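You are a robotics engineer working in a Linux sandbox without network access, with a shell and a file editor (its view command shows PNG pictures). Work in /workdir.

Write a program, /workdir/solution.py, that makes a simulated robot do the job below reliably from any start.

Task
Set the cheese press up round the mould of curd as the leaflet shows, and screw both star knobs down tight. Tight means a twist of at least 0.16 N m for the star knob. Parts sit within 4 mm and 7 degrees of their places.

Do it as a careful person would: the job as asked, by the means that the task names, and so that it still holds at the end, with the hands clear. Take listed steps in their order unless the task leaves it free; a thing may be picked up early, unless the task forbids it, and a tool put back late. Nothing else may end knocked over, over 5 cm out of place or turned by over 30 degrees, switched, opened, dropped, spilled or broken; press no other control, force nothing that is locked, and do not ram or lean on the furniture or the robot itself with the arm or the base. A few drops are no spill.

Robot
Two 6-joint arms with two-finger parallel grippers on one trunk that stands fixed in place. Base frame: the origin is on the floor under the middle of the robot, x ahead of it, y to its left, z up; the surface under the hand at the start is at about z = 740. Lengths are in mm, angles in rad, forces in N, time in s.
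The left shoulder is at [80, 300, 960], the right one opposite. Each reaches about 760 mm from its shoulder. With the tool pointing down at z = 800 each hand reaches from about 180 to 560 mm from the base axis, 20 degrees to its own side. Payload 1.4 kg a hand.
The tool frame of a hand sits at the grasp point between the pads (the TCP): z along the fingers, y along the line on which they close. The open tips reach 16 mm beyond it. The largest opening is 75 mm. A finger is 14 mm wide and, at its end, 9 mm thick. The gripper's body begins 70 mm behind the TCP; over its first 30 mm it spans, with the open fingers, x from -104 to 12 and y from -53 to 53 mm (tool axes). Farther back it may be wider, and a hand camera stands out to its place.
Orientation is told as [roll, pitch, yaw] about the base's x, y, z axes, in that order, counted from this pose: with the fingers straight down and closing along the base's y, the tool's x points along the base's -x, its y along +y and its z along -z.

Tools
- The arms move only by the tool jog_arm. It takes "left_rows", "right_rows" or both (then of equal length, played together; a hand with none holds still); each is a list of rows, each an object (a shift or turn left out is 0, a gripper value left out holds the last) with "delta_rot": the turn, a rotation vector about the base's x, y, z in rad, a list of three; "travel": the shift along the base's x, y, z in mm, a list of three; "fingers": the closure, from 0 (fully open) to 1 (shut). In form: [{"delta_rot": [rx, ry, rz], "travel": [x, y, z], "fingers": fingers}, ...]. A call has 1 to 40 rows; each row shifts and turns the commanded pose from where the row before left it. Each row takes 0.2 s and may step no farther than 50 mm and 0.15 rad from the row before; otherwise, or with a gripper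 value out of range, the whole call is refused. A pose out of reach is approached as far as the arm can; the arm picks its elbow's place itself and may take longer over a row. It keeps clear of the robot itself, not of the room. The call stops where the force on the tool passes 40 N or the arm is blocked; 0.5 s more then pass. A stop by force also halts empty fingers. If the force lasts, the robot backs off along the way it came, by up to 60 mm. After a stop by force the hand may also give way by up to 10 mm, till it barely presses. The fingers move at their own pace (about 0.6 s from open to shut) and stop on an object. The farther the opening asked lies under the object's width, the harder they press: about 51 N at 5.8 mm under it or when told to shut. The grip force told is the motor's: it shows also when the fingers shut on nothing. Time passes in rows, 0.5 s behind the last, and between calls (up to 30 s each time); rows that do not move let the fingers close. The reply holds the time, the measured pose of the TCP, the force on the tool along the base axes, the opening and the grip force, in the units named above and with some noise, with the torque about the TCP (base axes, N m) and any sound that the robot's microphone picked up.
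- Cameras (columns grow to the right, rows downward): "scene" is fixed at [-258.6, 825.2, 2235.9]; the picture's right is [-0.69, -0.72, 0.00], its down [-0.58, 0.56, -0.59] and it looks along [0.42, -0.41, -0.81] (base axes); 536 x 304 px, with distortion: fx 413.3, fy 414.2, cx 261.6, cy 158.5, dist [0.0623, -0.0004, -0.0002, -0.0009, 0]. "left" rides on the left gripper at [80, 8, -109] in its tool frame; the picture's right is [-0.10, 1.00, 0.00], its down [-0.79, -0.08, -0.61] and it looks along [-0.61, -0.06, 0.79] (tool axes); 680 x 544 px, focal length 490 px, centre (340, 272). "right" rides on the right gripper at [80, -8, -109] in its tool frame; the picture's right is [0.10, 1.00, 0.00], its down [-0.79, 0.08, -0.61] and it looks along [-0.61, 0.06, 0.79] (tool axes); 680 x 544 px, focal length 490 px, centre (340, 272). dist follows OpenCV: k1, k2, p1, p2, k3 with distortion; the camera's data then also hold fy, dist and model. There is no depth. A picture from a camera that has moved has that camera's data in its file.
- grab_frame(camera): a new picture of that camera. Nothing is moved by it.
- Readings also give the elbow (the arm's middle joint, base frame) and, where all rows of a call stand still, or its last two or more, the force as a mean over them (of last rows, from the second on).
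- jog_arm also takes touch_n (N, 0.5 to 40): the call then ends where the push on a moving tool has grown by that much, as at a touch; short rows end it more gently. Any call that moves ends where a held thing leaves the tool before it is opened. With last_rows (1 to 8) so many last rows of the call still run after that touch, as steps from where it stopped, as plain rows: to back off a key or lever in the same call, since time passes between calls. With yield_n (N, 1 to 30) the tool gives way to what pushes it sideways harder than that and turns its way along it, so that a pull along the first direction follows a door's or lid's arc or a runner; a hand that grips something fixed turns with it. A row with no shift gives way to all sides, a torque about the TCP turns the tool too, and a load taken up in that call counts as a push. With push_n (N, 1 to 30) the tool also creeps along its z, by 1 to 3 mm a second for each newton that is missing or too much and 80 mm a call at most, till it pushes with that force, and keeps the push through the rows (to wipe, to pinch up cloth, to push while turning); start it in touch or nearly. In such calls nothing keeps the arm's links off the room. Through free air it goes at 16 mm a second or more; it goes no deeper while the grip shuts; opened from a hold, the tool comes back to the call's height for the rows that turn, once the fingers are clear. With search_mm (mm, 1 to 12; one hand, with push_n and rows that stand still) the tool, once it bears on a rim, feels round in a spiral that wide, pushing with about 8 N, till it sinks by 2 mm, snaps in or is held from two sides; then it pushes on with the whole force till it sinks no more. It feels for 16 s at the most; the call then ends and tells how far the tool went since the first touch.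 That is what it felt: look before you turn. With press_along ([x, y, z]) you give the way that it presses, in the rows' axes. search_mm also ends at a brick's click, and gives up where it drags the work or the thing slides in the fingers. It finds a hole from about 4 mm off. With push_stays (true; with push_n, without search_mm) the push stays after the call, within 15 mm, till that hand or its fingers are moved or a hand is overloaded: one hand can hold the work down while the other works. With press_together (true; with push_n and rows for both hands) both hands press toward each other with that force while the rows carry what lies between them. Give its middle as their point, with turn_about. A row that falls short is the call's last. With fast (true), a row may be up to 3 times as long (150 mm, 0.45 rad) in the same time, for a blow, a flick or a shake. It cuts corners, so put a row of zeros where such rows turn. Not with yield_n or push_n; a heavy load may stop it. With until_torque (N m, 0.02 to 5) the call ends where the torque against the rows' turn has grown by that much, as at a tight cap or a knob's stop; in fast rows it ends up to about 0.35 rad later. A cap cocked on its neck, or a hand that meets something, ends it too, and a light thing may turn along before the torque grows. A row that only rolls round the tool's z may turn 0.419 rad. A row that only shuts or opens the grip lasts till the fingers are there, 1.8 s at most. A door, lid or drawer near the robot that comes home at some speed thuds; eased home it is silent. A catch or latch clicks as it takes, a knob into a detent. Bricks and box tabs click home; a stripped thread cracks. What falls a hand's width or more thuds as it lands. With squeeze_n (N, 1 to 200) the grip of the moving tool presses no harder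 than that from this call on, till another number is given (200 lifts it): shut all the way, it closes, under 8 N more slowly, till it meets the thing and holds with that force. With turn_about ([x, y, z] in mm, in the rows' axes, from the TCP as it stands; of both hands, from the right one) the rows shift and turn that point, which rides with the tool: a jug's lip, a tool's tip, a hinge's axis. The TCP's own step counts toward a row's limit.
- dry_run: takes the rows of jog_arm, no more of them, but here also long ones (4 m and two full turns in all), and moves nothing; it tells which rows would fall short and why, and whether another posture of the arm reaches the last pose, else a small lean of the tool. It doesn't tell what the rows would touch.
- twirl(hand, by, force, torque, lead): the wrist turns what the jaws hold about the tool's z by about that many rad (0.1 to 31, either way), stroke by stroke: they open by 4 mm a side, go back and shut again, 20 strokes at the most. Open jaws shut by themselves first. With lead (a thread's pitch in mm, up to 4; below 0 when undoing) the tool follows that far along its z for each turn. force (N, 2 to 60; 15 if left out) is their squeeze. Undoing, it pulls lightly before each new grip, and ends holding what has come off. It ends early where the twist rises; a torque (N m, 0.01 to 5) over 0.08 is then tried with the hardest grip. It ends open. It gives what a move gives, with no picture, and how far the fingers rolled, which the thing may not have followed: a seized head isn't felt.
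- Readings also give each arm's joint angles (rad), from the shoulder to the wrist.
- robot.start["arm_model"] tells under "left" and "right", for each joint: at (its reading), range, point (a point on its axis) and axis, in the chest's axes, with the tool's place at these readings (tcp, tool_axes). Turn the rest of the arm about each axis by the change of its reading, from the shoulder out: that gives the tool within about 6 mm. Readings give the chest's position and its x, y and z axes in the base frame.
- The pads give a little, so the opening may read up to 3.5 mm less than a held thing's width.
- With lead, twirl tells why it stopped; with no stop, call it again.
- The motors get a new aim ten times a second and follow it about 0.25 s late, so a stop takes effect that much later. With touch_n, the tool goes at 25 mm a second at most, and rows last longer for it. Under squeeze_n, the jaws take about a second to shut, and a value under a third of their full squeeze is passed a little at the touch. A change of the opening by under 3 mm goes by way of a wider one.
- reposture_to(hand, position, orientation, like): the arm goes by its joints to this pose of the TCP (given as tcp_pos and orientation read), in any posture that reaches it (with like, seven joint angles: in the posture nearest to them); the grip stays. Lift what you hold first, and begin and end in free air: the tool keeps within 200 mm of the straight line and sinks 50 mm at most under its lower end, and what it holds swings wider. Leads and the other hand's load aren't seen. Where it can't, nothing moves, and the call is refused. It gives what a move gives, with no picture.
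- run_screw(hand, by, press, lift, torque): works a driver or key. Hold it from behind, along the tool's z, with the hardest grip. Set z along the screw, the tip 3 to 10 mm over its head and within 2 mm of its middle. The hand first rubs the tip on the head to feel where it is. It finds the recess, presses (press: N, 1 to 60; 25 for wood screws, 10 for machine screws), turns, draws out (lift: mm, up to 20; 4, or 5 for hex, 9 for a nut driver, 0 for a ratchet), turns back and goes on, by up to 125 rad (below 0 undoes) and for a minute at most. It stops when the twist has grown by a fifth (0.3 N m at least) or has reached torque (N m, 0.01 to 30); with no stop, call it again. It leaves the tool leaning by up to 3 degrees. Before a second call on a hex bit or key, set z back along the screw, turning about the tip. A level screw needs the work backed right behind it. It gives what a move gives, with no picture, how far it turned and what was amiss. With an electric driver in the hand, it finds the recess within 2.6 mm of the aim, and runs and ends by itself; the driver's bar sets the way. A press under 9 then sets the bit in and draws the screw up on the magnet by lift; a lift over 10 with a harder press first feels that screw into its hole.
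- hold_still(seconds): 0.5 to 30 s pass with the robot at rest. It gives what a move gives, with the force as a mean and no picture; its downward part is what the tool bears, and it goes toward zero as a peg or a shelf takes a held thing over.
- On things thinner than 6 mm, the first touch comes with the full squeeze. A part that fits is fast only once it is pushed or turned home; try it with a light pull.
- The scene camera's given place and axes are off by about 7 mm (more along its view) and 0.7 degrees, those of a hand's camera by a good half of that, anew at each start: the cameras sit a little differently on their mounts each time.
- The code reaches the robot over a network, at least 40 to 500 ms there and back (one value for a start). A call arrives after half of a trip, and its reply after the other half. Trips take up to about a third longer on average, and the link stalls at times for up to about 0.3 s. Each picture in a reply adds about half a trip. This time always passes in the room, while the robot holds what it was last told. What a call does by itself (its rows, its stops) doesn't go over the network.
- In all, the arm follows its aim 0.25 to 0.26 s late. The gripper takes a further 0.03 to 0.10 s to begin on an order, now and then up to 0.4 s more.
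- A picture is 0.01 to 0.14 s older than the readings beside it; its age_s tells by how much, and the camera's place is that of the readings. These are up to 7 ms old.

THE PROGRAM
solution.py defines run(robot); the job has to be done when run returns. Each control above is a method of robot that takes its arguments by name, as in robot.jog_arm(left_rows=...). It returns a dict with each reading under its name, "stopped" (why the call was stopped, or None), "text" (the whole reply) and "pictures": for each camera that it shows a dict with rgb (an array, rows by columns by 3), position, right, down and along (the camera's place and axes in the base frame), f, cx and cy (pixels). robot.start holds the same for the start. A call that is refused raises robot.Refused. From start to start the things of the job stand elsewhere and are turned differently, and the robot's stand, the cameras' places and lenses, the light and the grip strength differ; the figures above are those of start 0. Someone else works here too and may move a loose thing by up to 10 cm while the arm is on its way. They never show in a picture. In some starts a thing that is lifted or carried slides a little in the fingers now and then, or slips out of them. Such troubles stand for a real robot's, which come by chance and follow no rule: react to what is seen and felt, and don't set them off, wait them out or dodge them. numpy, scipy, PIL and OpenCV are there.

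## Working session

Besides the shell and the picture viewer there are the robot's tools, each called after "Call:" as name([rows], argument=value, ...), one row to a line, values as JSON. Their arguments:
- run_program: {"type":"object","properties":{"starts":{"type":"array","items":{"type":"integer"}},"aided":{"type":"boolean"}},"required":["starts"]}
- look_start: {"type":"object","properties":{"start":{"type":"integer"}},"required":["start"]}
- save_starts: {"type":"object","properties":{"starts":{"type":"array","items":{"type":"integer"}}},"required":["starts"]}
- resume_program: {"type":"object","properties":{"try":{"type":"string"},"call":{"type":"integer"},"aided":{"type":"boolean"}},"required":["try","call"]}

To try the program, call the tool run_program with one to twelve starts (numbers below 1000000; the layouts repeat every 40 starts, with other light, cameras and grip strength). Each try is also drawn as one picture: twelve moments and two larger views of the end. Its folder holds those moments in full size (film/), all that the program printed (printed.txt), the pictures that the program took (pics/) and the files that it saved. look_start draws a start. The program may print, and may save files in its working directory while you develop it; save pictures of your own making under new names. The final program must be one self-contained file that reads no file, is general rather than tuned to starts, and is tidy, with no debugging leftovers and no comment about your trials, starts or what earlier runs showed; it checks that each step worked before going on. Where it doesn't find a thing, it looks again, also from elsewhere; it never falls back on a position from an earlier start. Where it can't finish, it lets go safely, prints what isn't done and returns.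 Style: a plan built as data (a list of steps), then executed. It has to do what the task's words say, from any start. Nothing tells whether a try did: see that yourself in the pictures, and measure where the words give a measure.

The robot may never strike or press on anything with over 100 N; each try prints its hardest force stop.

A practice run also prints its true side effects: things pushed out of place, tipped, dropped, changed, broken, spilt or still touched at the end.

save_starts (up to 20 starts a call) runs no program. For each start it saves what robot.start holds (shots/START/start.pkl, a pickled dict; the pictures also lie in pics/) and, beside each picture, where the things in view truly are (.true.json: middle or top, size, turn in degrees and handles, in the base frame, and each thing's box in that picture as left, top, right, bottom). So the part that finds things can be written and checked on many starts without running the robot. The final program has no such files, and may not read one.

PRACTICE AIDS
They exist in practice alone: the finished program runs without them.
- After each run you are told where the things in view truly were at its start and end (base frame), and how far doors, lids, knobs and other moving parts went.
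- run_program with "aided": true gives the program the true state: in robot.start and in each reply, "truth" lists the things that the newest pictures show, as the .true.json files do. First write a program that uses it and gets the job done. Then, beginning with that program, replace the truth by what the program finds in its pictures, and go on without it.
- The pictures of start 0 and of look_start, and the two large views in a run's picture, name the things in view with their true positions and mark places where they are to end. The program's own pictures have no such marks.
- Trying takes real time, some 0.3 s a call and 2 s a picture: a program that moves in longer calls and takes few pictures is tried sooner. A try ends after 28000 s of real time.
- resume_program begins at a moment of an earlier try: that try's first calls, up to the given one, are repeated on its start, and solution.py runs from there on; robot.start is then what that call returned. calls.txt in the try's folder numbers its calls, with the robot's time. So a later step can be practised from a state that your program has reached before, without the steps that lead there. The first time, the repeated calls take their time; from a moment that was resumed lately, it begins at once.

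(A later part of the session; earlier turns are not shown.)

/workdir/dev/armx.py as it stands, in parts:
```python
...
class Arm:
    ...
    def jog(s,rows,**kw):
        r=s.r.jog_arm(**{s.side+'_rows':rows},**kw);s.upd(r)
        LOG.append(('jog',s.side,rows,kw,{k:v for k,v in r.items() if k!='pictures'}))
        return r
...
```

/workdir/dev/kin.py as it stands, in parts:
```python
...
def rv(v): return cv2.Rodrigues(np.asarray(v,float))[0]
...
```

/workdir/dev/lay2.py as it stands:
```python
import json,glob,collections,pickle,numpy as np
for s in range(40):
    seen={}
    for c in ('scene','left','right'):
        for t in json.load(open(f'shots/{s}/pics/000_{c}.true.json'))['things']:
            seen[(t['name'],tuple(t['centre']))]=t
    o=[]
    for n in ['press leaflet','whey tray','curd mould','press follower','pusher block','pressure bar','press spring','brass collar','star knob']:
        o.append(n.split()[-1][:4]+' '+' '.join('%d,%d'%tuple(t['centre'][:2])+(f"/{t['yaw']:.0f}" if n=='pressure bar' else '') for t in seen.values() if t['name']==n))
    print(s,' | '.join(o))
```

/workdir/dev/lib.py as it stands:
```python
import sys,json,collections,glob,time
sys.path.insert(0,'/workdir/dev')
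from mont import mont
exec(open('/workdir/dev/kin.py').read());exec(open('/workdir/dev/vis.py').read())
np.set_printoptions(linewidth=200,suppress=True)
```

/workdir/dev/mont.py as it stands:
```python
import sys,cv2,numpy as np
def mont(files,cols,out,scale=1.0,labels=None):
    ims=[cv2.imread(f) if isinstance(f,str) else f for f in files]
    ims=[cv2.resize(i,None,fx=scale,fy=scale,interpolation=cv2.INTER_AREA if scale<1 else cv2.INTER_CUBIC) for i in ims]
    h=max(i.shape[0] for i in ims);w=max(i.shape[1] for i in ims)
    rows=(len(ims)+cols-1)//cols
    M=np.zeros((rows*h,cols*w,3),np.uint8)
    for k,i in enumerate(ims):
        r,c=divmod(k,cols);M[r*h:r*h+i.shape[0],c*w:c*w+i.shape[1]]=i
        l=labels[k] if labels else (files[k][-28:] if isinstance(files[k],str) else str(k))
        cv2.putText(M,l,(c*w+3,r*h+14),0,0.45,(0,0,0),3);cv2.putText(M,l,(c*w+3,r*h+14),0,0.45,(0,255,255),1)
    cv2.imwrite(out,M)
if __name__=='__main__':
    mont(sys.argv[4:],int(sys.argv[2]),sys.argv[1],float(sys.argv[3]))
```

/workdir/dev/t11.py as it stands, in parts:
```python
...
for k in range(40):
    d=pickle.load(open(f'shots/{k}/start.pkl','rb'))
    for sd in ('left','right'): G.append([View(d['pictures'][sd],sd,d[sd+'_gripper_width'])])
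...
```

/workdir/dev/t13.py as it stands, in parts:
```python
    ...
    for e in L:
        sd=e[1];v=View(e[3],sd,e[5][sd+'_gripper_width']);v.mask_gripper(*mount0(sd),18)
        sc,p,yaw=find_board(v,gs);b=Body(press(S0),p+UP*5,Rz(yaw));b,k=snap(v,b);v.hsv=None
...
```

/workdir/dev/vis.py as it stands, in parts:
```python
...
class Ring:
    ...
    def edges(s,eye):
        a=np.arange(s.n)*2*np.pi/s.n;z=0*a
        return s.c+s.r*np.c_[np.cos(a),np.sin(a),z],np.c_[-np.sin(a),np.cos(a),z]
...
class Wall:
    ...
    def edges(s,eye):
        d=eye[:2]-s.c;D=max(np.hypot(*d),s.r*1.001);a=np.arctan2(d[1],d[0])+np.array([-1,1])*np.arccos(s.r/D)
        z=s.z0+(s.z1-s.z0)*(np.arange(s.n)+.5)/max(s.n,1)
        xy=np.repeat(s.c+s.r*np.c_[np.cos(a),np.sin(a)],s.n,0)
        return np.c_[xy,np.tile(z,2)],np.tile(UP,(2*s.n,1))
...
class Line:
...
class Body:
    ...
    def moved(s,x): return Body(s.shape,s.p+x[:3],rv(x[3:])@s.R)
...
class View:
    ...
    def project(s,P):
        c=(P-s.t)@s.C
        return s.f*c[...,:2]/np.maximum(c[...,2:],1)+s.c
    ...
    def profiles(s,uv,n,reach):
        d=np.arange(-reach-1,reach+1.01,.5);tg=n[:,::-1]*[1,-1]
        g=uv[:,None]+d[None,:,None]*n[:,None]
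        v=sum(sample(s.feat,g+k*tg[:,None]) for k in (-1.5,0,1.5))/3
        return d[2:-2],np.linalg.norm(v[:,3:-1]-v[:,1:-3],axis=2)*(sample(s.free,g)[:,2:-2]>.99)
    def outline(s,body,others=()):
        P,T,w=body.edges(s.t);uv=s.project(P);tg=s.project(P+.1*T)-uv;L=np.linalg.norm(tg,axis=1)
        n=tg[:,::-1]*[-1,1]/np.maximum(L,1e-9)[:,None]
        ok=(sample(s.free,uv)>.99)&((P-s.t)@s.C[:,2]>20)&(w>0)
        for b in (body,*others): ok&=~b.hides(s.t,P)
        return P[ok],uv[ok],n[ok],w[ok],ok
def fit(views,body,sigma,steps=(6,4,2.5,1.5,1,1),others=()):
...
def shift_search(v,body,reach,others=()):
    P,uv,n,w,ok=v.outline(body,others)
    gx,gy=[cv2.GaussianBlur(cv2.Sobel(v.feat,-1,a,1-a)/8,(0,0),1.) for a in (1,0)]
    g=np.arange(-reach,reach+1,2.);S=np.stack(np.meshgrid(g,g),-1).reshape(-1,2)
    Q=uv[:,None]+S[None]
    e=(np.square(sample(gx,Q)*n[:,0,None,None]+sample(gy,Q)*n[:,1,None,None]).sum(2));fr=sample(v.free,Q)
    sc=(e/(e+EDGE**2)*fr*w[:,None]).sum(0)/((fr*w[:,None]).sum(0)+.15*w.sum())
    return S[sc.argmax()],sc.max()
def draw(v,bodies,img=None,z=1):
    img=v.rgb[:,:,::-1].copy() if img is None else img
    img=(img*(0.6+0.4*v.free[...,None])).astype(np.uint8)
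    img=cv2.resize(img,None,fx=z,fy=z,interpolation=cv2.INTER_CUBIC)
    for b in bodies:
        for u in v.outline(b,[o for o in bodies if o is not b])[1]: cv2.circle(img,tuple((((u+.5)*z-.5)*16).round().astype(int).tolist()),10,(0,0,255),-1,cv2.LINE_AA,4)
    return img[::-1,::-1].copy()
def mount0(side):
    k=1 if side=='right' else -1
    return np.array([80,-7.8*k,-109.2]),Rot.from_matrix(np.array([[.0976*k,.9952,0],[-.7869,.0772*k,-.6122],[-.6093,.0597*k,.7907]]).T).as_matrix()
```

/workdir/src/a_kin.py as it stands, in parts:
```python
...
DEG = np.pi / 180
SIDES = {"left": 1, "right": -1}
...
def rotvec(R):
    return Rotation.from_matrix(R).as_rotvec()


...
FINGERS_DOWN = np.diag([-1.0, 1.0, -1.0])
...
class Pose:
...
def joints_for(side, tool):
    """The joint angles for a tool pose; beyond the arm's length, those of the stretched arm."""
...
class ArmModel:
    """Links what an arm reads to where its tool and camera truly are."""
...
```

View /workdir/dev/m1.png

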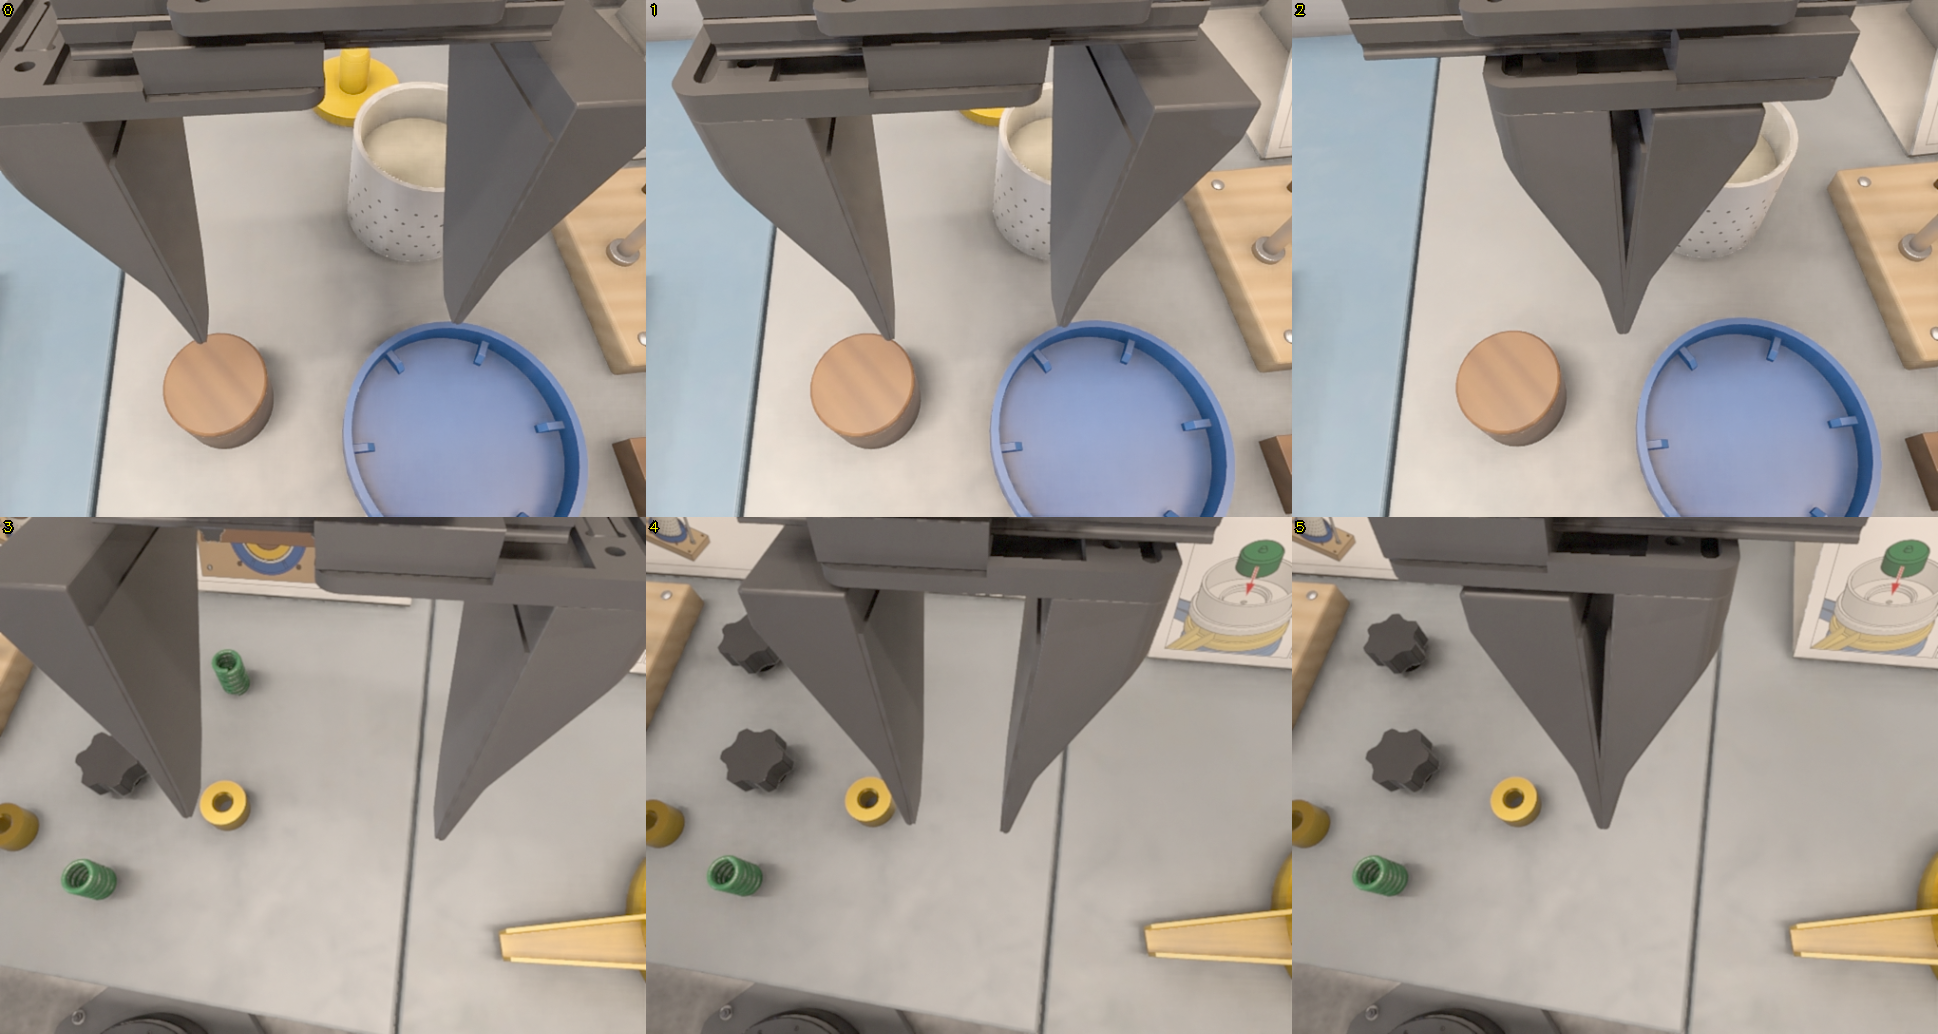

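View /workdir/dev/m2.png

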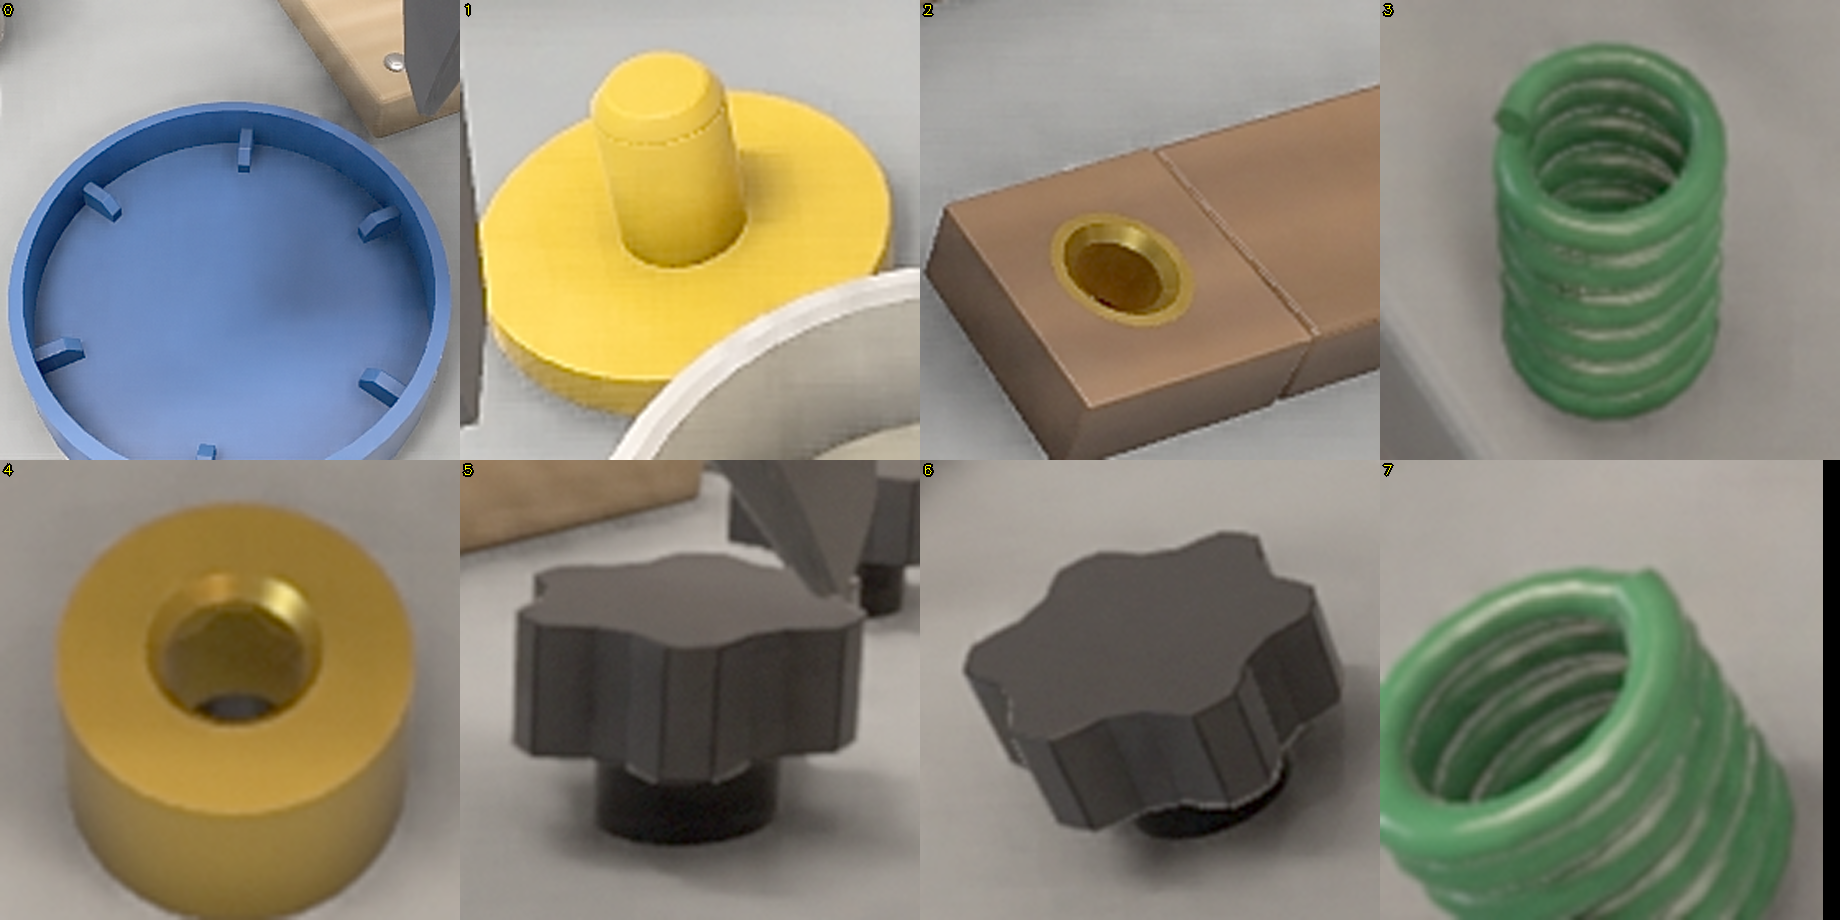

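```bash
cd /workdir; cat > dev/u3.py <<'E'
import pickle,sys
sys.path.insert(0,'dev');from mont import mont
exec(open('src/a_kin.py').read())
np.set_printoptions(linewidth=200,suppress=True,precision=2)
for st in (23,17):
    P=[e for e in pickle.load(open(f'runs/007_start{st}/log.pkl','rb')) if e[0]=='pic']
    for sd in SIDES:
        D=[]
        for e in P:
            if e[1]!=sd: continue
            r=e[5];T=Pose(np.array(r[sd+'_tcp_pos']),Rotation.from_euler('xyz',r[sd+'_orientation']).as_matrix()@FINGERS_DOWN)
            c=T@ArmModel(sd).given_mount;p=e[3]
            C=Rotation.from_matrix(np.array([p['right'],p['down'],p['along']]).T).as_matrix()
            q=np.array(r[sd+'_joint angles'])[[0,1,3,4,5,6]]
            D.append(np.r_[p['position']-c.p,rotvec(C@c.R.T)/DEG,(joints_for(sd,T)-q)/DEG])
        D=np.array(D);print(st,sd,D.mean(0),'\n     ',D.std(0))
print(P[0][3].keys(),P[0][3]['position'],P[0][3]['right'],P[0][5]['left_tcp_pos'],P[0][5]['left_orientation'])
ims=[]
for i,uv in ((16,(115,255)),(16,(112,135)),(23,(165,330))):
    p=P[i][3];C=np.array([p['right'],p['down'],p['along']]).T;t=np.array(p['position'])
    d=C@np.r_[(680-uv[0]-340)/490,(544-uv[1]-272)/490,1];c=t+d*(768-t[2])/d[2]
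    g=np.arange(-40,40,.2);X,Y=np.meshgrid(g,g);W=np.stack([c[0]-Y,c[1]-X,0*X+768],-1);k=(W-t)@C;u=(490*k[...,:2]/k[...,2:]+[340,272]).astype(np.float32)
    ims.append((255*(cv2.remap(p['rgb'][:,:,::-1].copy(),u[...,0],u[...,1],cv2.INTER_CUBIC)/255.)**.5).astype(np.uint8))
mont(ims,3,'dev/m1.png')
E
python dev/u3.py; python dev/lay2.py | head -60
```

```text
23 left [ 0.28  1.53 -0.88  0.01 -0.07 -0.02  0.01 -0.   -0.01  0.01 -0.   -0.02] 
      [0.51 0.5  0.4  0.03 0.05 0.06 0.04 0.05 0.04 0.04 0.04 0.05]
23 right [-0.09 -0.59  0.04  0.01 -0.05 -0.05  0.01  0.05 -0.03  0.01  0.02 -0.01] 
      [0.17 0.21 0.19 0.03 0.04 0.05 0.03 0.07 0.07 0.07 0.03 0.04]
17 left [ 0.17 -1.42  0.19 -0.02 -0.04  0.04  0.01  0.01  0.01  0.   -0.01  0.01] 
      [0.32 0.29 0.23 0.06 0.04 0.04 0.03 0.04 0.05 0.06 0.04 0.06]
17 right [-0.44 -0.1  -0.13 -0.05 -0.04  0.01  0.   -0.   -0.    0.01 -0.01  0.01] 
      [0.14 0.43 0.19 0.03 0.07 0.05 0.04 0.04 0.06 0.07 0.04 0.05]
dict_keys(['position', 'right', 'down', 'along', 'f', 'cx', 'cy', 'age_s', 'rgb']) [ 281.   334.8 1026.3] [ 0.09  1.   -0.03] [330.4, 328.6, 900.0] [-0.002, 0.258, 0.003]
0 leaf  | tray 490,323 | moul 718,278 | foll 665,431 | bloc 404,453 | bar 434,109/-95 | spri 410,-29 419,-253 | coll 480,-186 500,-123 | knob 476,-267 417,-150
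1 leaf 733,-126 | tray 437,212 | moul 693,212 | foll 587,346 | bloc 557,207 | bar 419,25/-117 | spri 544,-148 464,-171 | coll 579,-367 400,-157 | knob 555,-302 457,-267
2 leaf 644,-55 | tray 358,308 | moul 529,262 | foll 430,439 | bloc 650,395 | bar 333,113/76 | spri 302,-250 341,-100 | coll 468,-92 438,-174 | knob 506,-273 335,-185
3 leaf 644,-55 | tray 360,318 | moul 632,252 | foll 537,367 | bloc 411,464 | bar 319,80/-97 | spri 363,-82 289,-145 | coll 470,-54 338,-168 | knob 396,-231 465,-225
4 leaf 644,-205 | tray 390,163 | moul 581,85 | foll 608,272 | bloc 315,294 | bar 331,-56/-92 | spri 271,94 390,-224 | coll 454,-248 324,-197 | knob 461,-394 336,-291
5 leaf 644,-151 | tray 365,209 | moul 545,174 | foll 614,307 | bloc 497,293 | bar 332,-38/-78 | spri 416,-228 303,-277 | coll 335,-216 506,-206 | knob 439,-293 467,-367
6 leaf 587,-107 | tray 320,284 | moul 591,201 | foll 517,340 | bloc 295,405 | bar 260,-25/-88 | spri 302,-241 295,-169 | coll 381,-118 325,-93 | knob 344,-291 424,-184
7 leaf 694,-255 | tray 443,111 | moul 618,105 | foll 504,285 | bloc 390,250 | bar 364,-162/-80 | spri 504,-288 452,-352 | coll 520,-346 442,-302 | knob 453,-445 367,-351
8 leaf 695,-178 | tray 410,224 | moul 661,197 | foll 716,365 | bloc 383,388 | bar 389,10/-85 | spri 335,110 545,-352 | coll 398,-199 371,-290 | knob 508,-170 472,-297
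9 leaf 697,-277 | tray 400,103 | moul 603,41 | foll 527,151 | bloc 529,249 | bar 364,-105/-93 | spri 342,-458 334,-329 | coll 482,-277 369,-388 | knob 461,-372 461,-464
10 leaf 649,-217 | tray 429,138 | moul 648,103 | foll 618,257 | bloc 490,265 | bar 325,-75/-88 | spri 404,-323 478,-418 | coll 270,-84 369,-403 | knob 360,-225 460,-344
11 leaf 644,-255 | tray 436,133 | moul 607,48 | foll 448,282 | bloc 627,193 | bar 317,-95/-82 | spri 291,-244 345,-258 | coll 277,-310 485,-402 | knob 379,-369 316,-461
12 leaf 744,-105 | tray 468,289 | moul 693,243 | foll 638,383 | bloc 454,440 | bar 397,26/-97 | spri 459,-255 409,-198 | coll 505,-164 | knob 564,-116 528,-258
13 leaf 740,-117 | tray 443,245 | moul 654,245 | foll 632,377 | bloc 420,399 | bar 438,55/-89 | spri 585,-195 394,-164 | coll 460,-166 | knob 533,-132 540,-281
14 leaf 644,-205 | tray 349,113 | moul 629,234 | foll 384,292 | bloc 579,68 | bar 309,-99/-90 | spri 310,-408 372,-97 | coll 352,-298 294,-337 | knob 403,-361 477,-228
15 leaf 694,-255 | tray 371,122 | moul 523,155 | foll 710,99 | bloc 429,268 | bar 392,-145/80 | spri 524,-466 542,-281 | coll 316,-99 376,-478 | knob 430,-391 400,-302
16 leaf 698,-181 | tray 432,222 | moul 686,131 | foll 595,385 | bloc 389,343 | bar 363,22/-89 | spri 521,-260 510,-152 | coll 328,-147 453,-216 | knob 405,-277 544,-362
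17 leaf 642,-142 | tray 346,228 | moul 508,314 | foll 635,360 | bloc 355,404 | bar 309,32/-95 | spri 309,-180 463,-232 | coll 368,-249 335,-109 | knob 473,-135 383,-171
18 leaf 743,-188 | tray 544,152 | moul 736,124 | foll 527,313 | bloc 766,245 | bar 426,-39/-94 | spri 429,-181 493,-342 | coll 447,-255 573,-371 | knob 586,-213 513,-269
19 leaf 636,-85 | tray 332,256 | moul 619,217 | foll 557,348 | bloc 384,390 | bar 334,48/-91 | spri 324,-295 346,-182 | coll 280,20 423,-151 | knob 387,-271 478,-287
20 leaf 680,-105 | tray 368,286 | moul 540,241 | foll 555,372 | bloc 403,415 | bar 346,82/-90 | spri 411,-131 398,83 | coll 417,-61 424,-178 | knob 341,-201 485,-290
21 leaf  | tray 449,145 | moul 701,71 | foll 580,276 | bloc 592,102 | bar 416,-87/-93 | spri 520,-353 552,-444 | coll 398,-441 433,-382 | knob 419,-253 580,-327
22 leaf 686,-168 | tray 428,245 | moul 623,169 | foll 585,347 | bloc 399,363 | bar 374,-49/-80 | spri 355,-241 443,-129 | coll 496,147 429,-211 | knob 473,-318 369,-311
23 leaf 595,-124 | tray 308,260 | moul 465,254 | foll 590,278 | bloc 342,384 | bar 276,68/-92 | spri 221,-87 247,-246 | coll 335,-283 432,-244 | knob 383,-157 403,-318
24 leaf 635,-206 | tray 325,176 | moul 562,150 | foll 489,274 | bloc 346,326 | bar 321,-44/-107 | spri 320,-317 474,-276 | coll 356,-391 377,-263 | knob 471,-207 423,-351
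25 leaf 636,-103 | tray 384,251 | moul 556,201 | foll 555,350 | bloc 372,393 | bar 340,-46/-87 | spri 463,-79 415,-278 | coll 340,-233 476,-298 | knob 402,-330 417,-217
26 leaf 699,-136 | tray 438,239 | moul 586,253 | foll 690,374 | bloc 553,389 | bar 388,31/-82 | spri 499,-190 458,-108 | coll 544,-143 350,-299 | knob 519,-322 393,-202
27 leaf 699,-54 | tray 390,384 | moul 529,241 | foll 532,399 | bloc 657,354 | bar 348,68/-88 | spri 531,-154 371,-205 | coll 393,-285 473,-315 | knob 540,-89 372,-97
28 leaf 644,-155 | tray 380,213 | moul 603,147 | foll 612,304 | bloc 408,385 | bar 339,-18/-87 | spri 405,-190 298,-240 | coll 316,-176 294,-375 | knob 435,-329 493,-224
29 leaf 688,-79 | tray 437,284 | moul 634,268 | foll 625,420 | bloc 459,415 | bar 379,67/69 | spri 411,-97 538,-195 | coll 356,-123 406,-251 | knob 429,-182 489,-252
30 leaf 692,-136 | tray 398,228 | moul 668,153 | foll 596,306 | bloc 394,360 | bar 368,-72/-77 | spri 416,-239 536,-376 | coll 485,-164 371,-273 | knob 434,-363 508,-294
31 leaf 730,-160 | tray 465,231 | moul 731,163 | foll 701,325 | bloc 519,358 | bar 434,42/-83 | spri 475,-382 403,-198 | coll 483,-322 489,-238 | knob 564,-168 409,-302
32 leaf 690,-147 | tray 429,162 | moul 642,148 | foll 653,276 | bloc 323,292 | bar 374,-93/-93 | spri 526,-379 319,-85 | coll 395,-236 457,-252 | knob 461,-360 361,-303
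33 leaf 594,-105 | tray 267,278 | moul 519,201 | foll 558,357 | bloc 263,417 | bar 268,47/-90 | spri 275,-114 345,-290 | coll 427,-120 320,-236 | knob 278,-165 388,-214
34 leaf  | tray 445,111 | moul 622,94 | foll 648,249 | bloc 382,246 | bar 355,-109/-92 | spri 414,-306 367,-340 | coll 461,-296 424,-357 | knob 507,-429 544,-334
35 leaf 646,-148 | tray 319,275 | moul 491,191 | foll 607,285 | bloc 610,181 | bar 325,-18/-96 | spri 258,26 478,-241 | coll 425,-189 490,-176 | knob 402,-317 493,-354
36 leaf 639,-81 | tray 406,270 | moul 626,202 | foll 585,343 | bloc 369,402 | bar 323,70/-84 | spri 424,-202 498,-259 | coll 349,-287 449,-111 | knob 332,-220 337,-105
37 leaf 693,-258 | tray 516,106 | moul 672,65 | foll 493,244 | bloc 361,230 | bar 384,-104/-90 | spri 424,-281 470,-247 | coll 346,-369 426,-365 | knob 512,-339 427,-455
38 leaf 734,-133 | tray 446,227 | moul 683,185 | foll 504,358 | bloc 410,100 | bar 460,-53/90 | spri 436,-309 557,-172 | coll 392,11 381,-305 | knob 489,-232 556,-334
39 leaf 685,-135 | tray 366,206 | moul 655,156 | foll 551,311 | bloc 370,346 | bar 377,-31/-90 | spri 537,-243 328,-40 | coll 389,-229 366,-304 | knob 525,-164 449,-154
```

View /workdir/dev/m1.png

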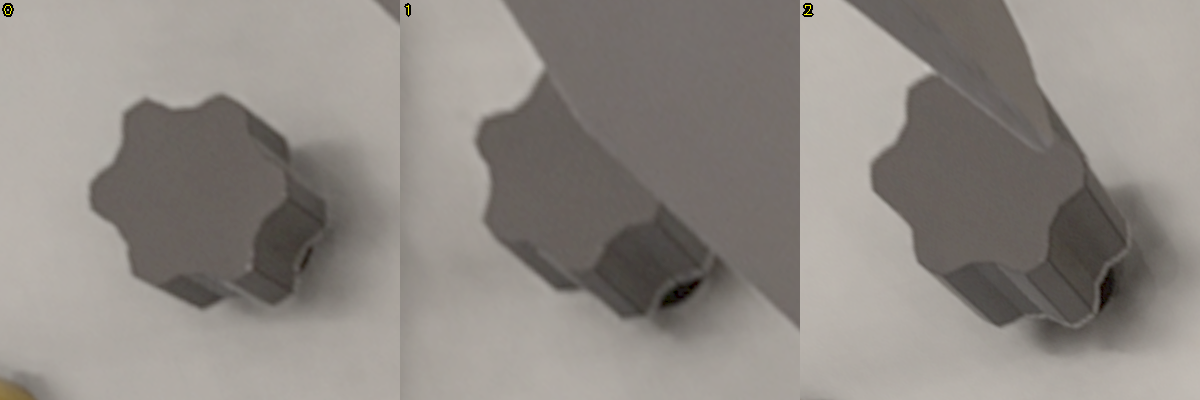

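```bash
cd /workdir; cat > dev/u4.py <<'E'
from lib import *
from scipy.optimize import least_squares
from scipy.sparse import lil_matrix
def segs(s):
    A0,A1,A2=(s[0],s[1],s[2]),(s[3],s[4],s[5]),(s[6],s[7],-40)
    B0,B1,B2,B3=(s[0],s[8],s[2]),(s[9],s[8],s[10]),(s[11],s[12],s[13]),(s[14],s[15],-45)
    return [(A0,A1,10),(A1,A2,14),(B0,B1,5),(B1,B2,10),(B2,B3,10)]
def fingers(w,s):
    return [Line(*[(p[0],g*(p[1]+w/2),p[2]) for p in (a,b)],n) for g in (1,-1) for a,b,n in segs(s)[:2 if w<5 else 5]]
s=np.array([5.4,1.5,16,5.4,7,-7,7,18.5,0,-5.8,15,-21,1,-10,-39,2.]);M=len(s);s0=s.copy()
G=[]
for st in (23,17):
    P=[e for e in pickle.load(open(f'runs/007_start{st}/log.pkl','rb')) if e[0]=='pic' and e[2]=='finger']
    for sd in ('left','right'): G.append([View(e[3],sd,e[5][sd+'_gripper_width']) for e in P if e[1]==sd]);print([v.width for v in G[-1]])
for k in range(40):
    d=pickle.load(open(f'shots/{k}/start.pkl','rb'))
    for sd in ('left','right'): G.append([View(d['pictures'][sd],sd,75.)]);G[-1][0].hsv=None
for g in G:
    for v in g: v.t,v.C=mount0(v.side);v.hsv=None
def init(g,s):
    v=g[0];best=(-1,)
    for dz in (-8,-4,0,4,8):
        b=Body(fingers(v.width,s),v.C[:,2]*dz);S,sc=shift_search(v,b,40)
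        b=b.moved(np.r_[v.C[:,:2]@S*120/v.f,0,0,0]);b,sc,H,n=fit([v],b,np.r_[8,8,8,0,0,0],(4,3,2,1.5,1))
        if sc>best[0]:best=(sc,b.p)
    return best[1]
for it,rch in enumerate((8,6,4,3,2)):
    if it in(0,2): O=np.array([np.r_[init(g,s),0,0,0] for g in G])
    obs=[]
    for k,g in enumerate(G):
        for v in g:
            P,uv,n,w,ok=v.outline(Body(fingers(v.width,s),O[k,:3],rv(O[k,3:])));d,e=v.profiles(uv,n,rch);j=e[:,1:-1].argmax(1);i=np.arange(len(j));a,m,c=e[i,j],e[i,j+1],e[i,j+2]
            D=d[j+1]+.25*np.clip((a-c)/np.minimum(a-2*m+c,-1e-6),-1,1);gd=m>6
            obs.append((k,v,np.where(ok)[0][gd],(uv+D[:,None]*n)[gd],n[gd]))
    def res(x):
        r=[];O=x[M:].reshape(-1,6);cache={}
        for k,v,i,uv,n in obs:
            key=round(v.width,1)
            if key not in cache: cache[key]=Body(fingers(key,x[:M]),[0,0,0]).edges(np.zeros(3))[0]
            r.append(((v.project(cache[key][i]@rv(O[k,3:]).T+O[k,:3])-uv)*n).sum(1)*(2 if k<4 else 1))
        return np.concatenate(r+[(x[:M]-s0)*.5,(O*[.1,.1,.1,50,50,50]).ravel()])
    N=len(res(np.r_[s,O.ravel()]));Sp=lil_matrix((N,M+O.size));Sp[:,:M]=1;r0=0
    for k,v,i,uv,n in obs: Sp[r0:r0+len(i),M+6*k:M+6+6*k]=1;r0+=len(i)
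    for j in range(O.size):Sp[r0+M+j,M+j]=1
    o=least_squares(res,np.r_[s,O.ravel()],jac_sparsity=Sp,loss='cauchy',f_scale=.7,max_nfev=25,x_scale='jac');s=o.x[:M];O=o.x[M:].reshape(-1,6)
    print(s.round(2),O.mean(0).round(3),O.std(0).round(3),np.median(np.abs(o.fun)))
print(O[:4].round(3),O[::2].mean(0),O[1::2].mean(0))
mont([draw(G[k][j],[Body(fingers(G[k][j].width,s),O[k,:3],rv(O[k,3:]))],z=2)[100:760,150:1200] for k,j in ((0,0),(0,3),(3,1),(3,2))],2,'dev/m1.png',0.9)
E
time python dev/u4.py
```

```text
[74.8, 50.0, 25.8, 0.0]
[74.7, 49.8, 25.8, 0.1]
[74.9, 50.0, 26.0, 0.0]
[75.0, 50.0, 25.9, 0.0]
[  7.21   2.01  15.77   5.33   7.16  -7.27   7.    18.64  -0.03  -5.55  15.07 -24.39   0.57  -4.53 -47.82   1.45] [-0.744  0.007 -0.947  0.     0.     0.   ] [3.752 2.186 4.293 0.003 0.005 0.001] 0.3593575520587241
[  7.09   2.01  15.73   5.4    7.41  -8.13   7.04  18.64  -0.05  -5.53  15.33 -23.7    0.54  -4.36 -52.01   1.25] [-0.694  0.005 -1.123 -0.     0.    -0.   ] [3.724 2.169 4.146 0.005 0.006 0.001] 0.31637539362550116
[  7.08   2.04  15.69   5.44   7.64  -9.1    7.06  18.6   -0.03  -5.52  15.51 -23.66   0.54  -4.2  -53.3    1.43] [-0.978 -0.034 -0.169  0.     0.001  0.   ] [3.676 2.181 3.881 0.004 0.004 0.001] 0.22255135020604486
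[  6.98   2.06  15.71   5.5    7.76  -9.76   7.08  18.61  -0.02  -5.49  15.63 -23.44   0.52  -3.91 -54.38   1.69] [-0.964 -0.035 -0.192  0.     0.001  0.   ] [3.677 2.183 3.885 0.004 0.004 0.002] 0.19251826790743812
[  6.95   2.06  15.76   5.59   7.78 -10.09   7.08  18.62  -0.    -5.47  15.72 -23.2    0.53  -3.47 -55.29   1.91] [-0.953 -0.037 -0.206  0.     0.001 -0.   ] [3.678 2.184 3.887 0.004 0.004 0.002] 0.1740110165814826
[[ 5.962 -1.608  0.6   -0.006  0.005  0.007]
 [ 0.326  0.163  2.429  0.004  0.004 -0.002]
 [ 4.277  0.912  0.207  0.003 -0.002  0.003]
 [ 0.337  3.064 -2.614  0.003 -0.006  0.005]] [-0.94774968 -0.22249709  0.05302375 -0.00063129  0.00147025 -0.00030885] [-0.95923158  0.14860329 -0.46465439  0.00096596  0.0008847   0.0002386 ]
real	2m46.568s
user	2m39.651s
sys	0m5.479s
```

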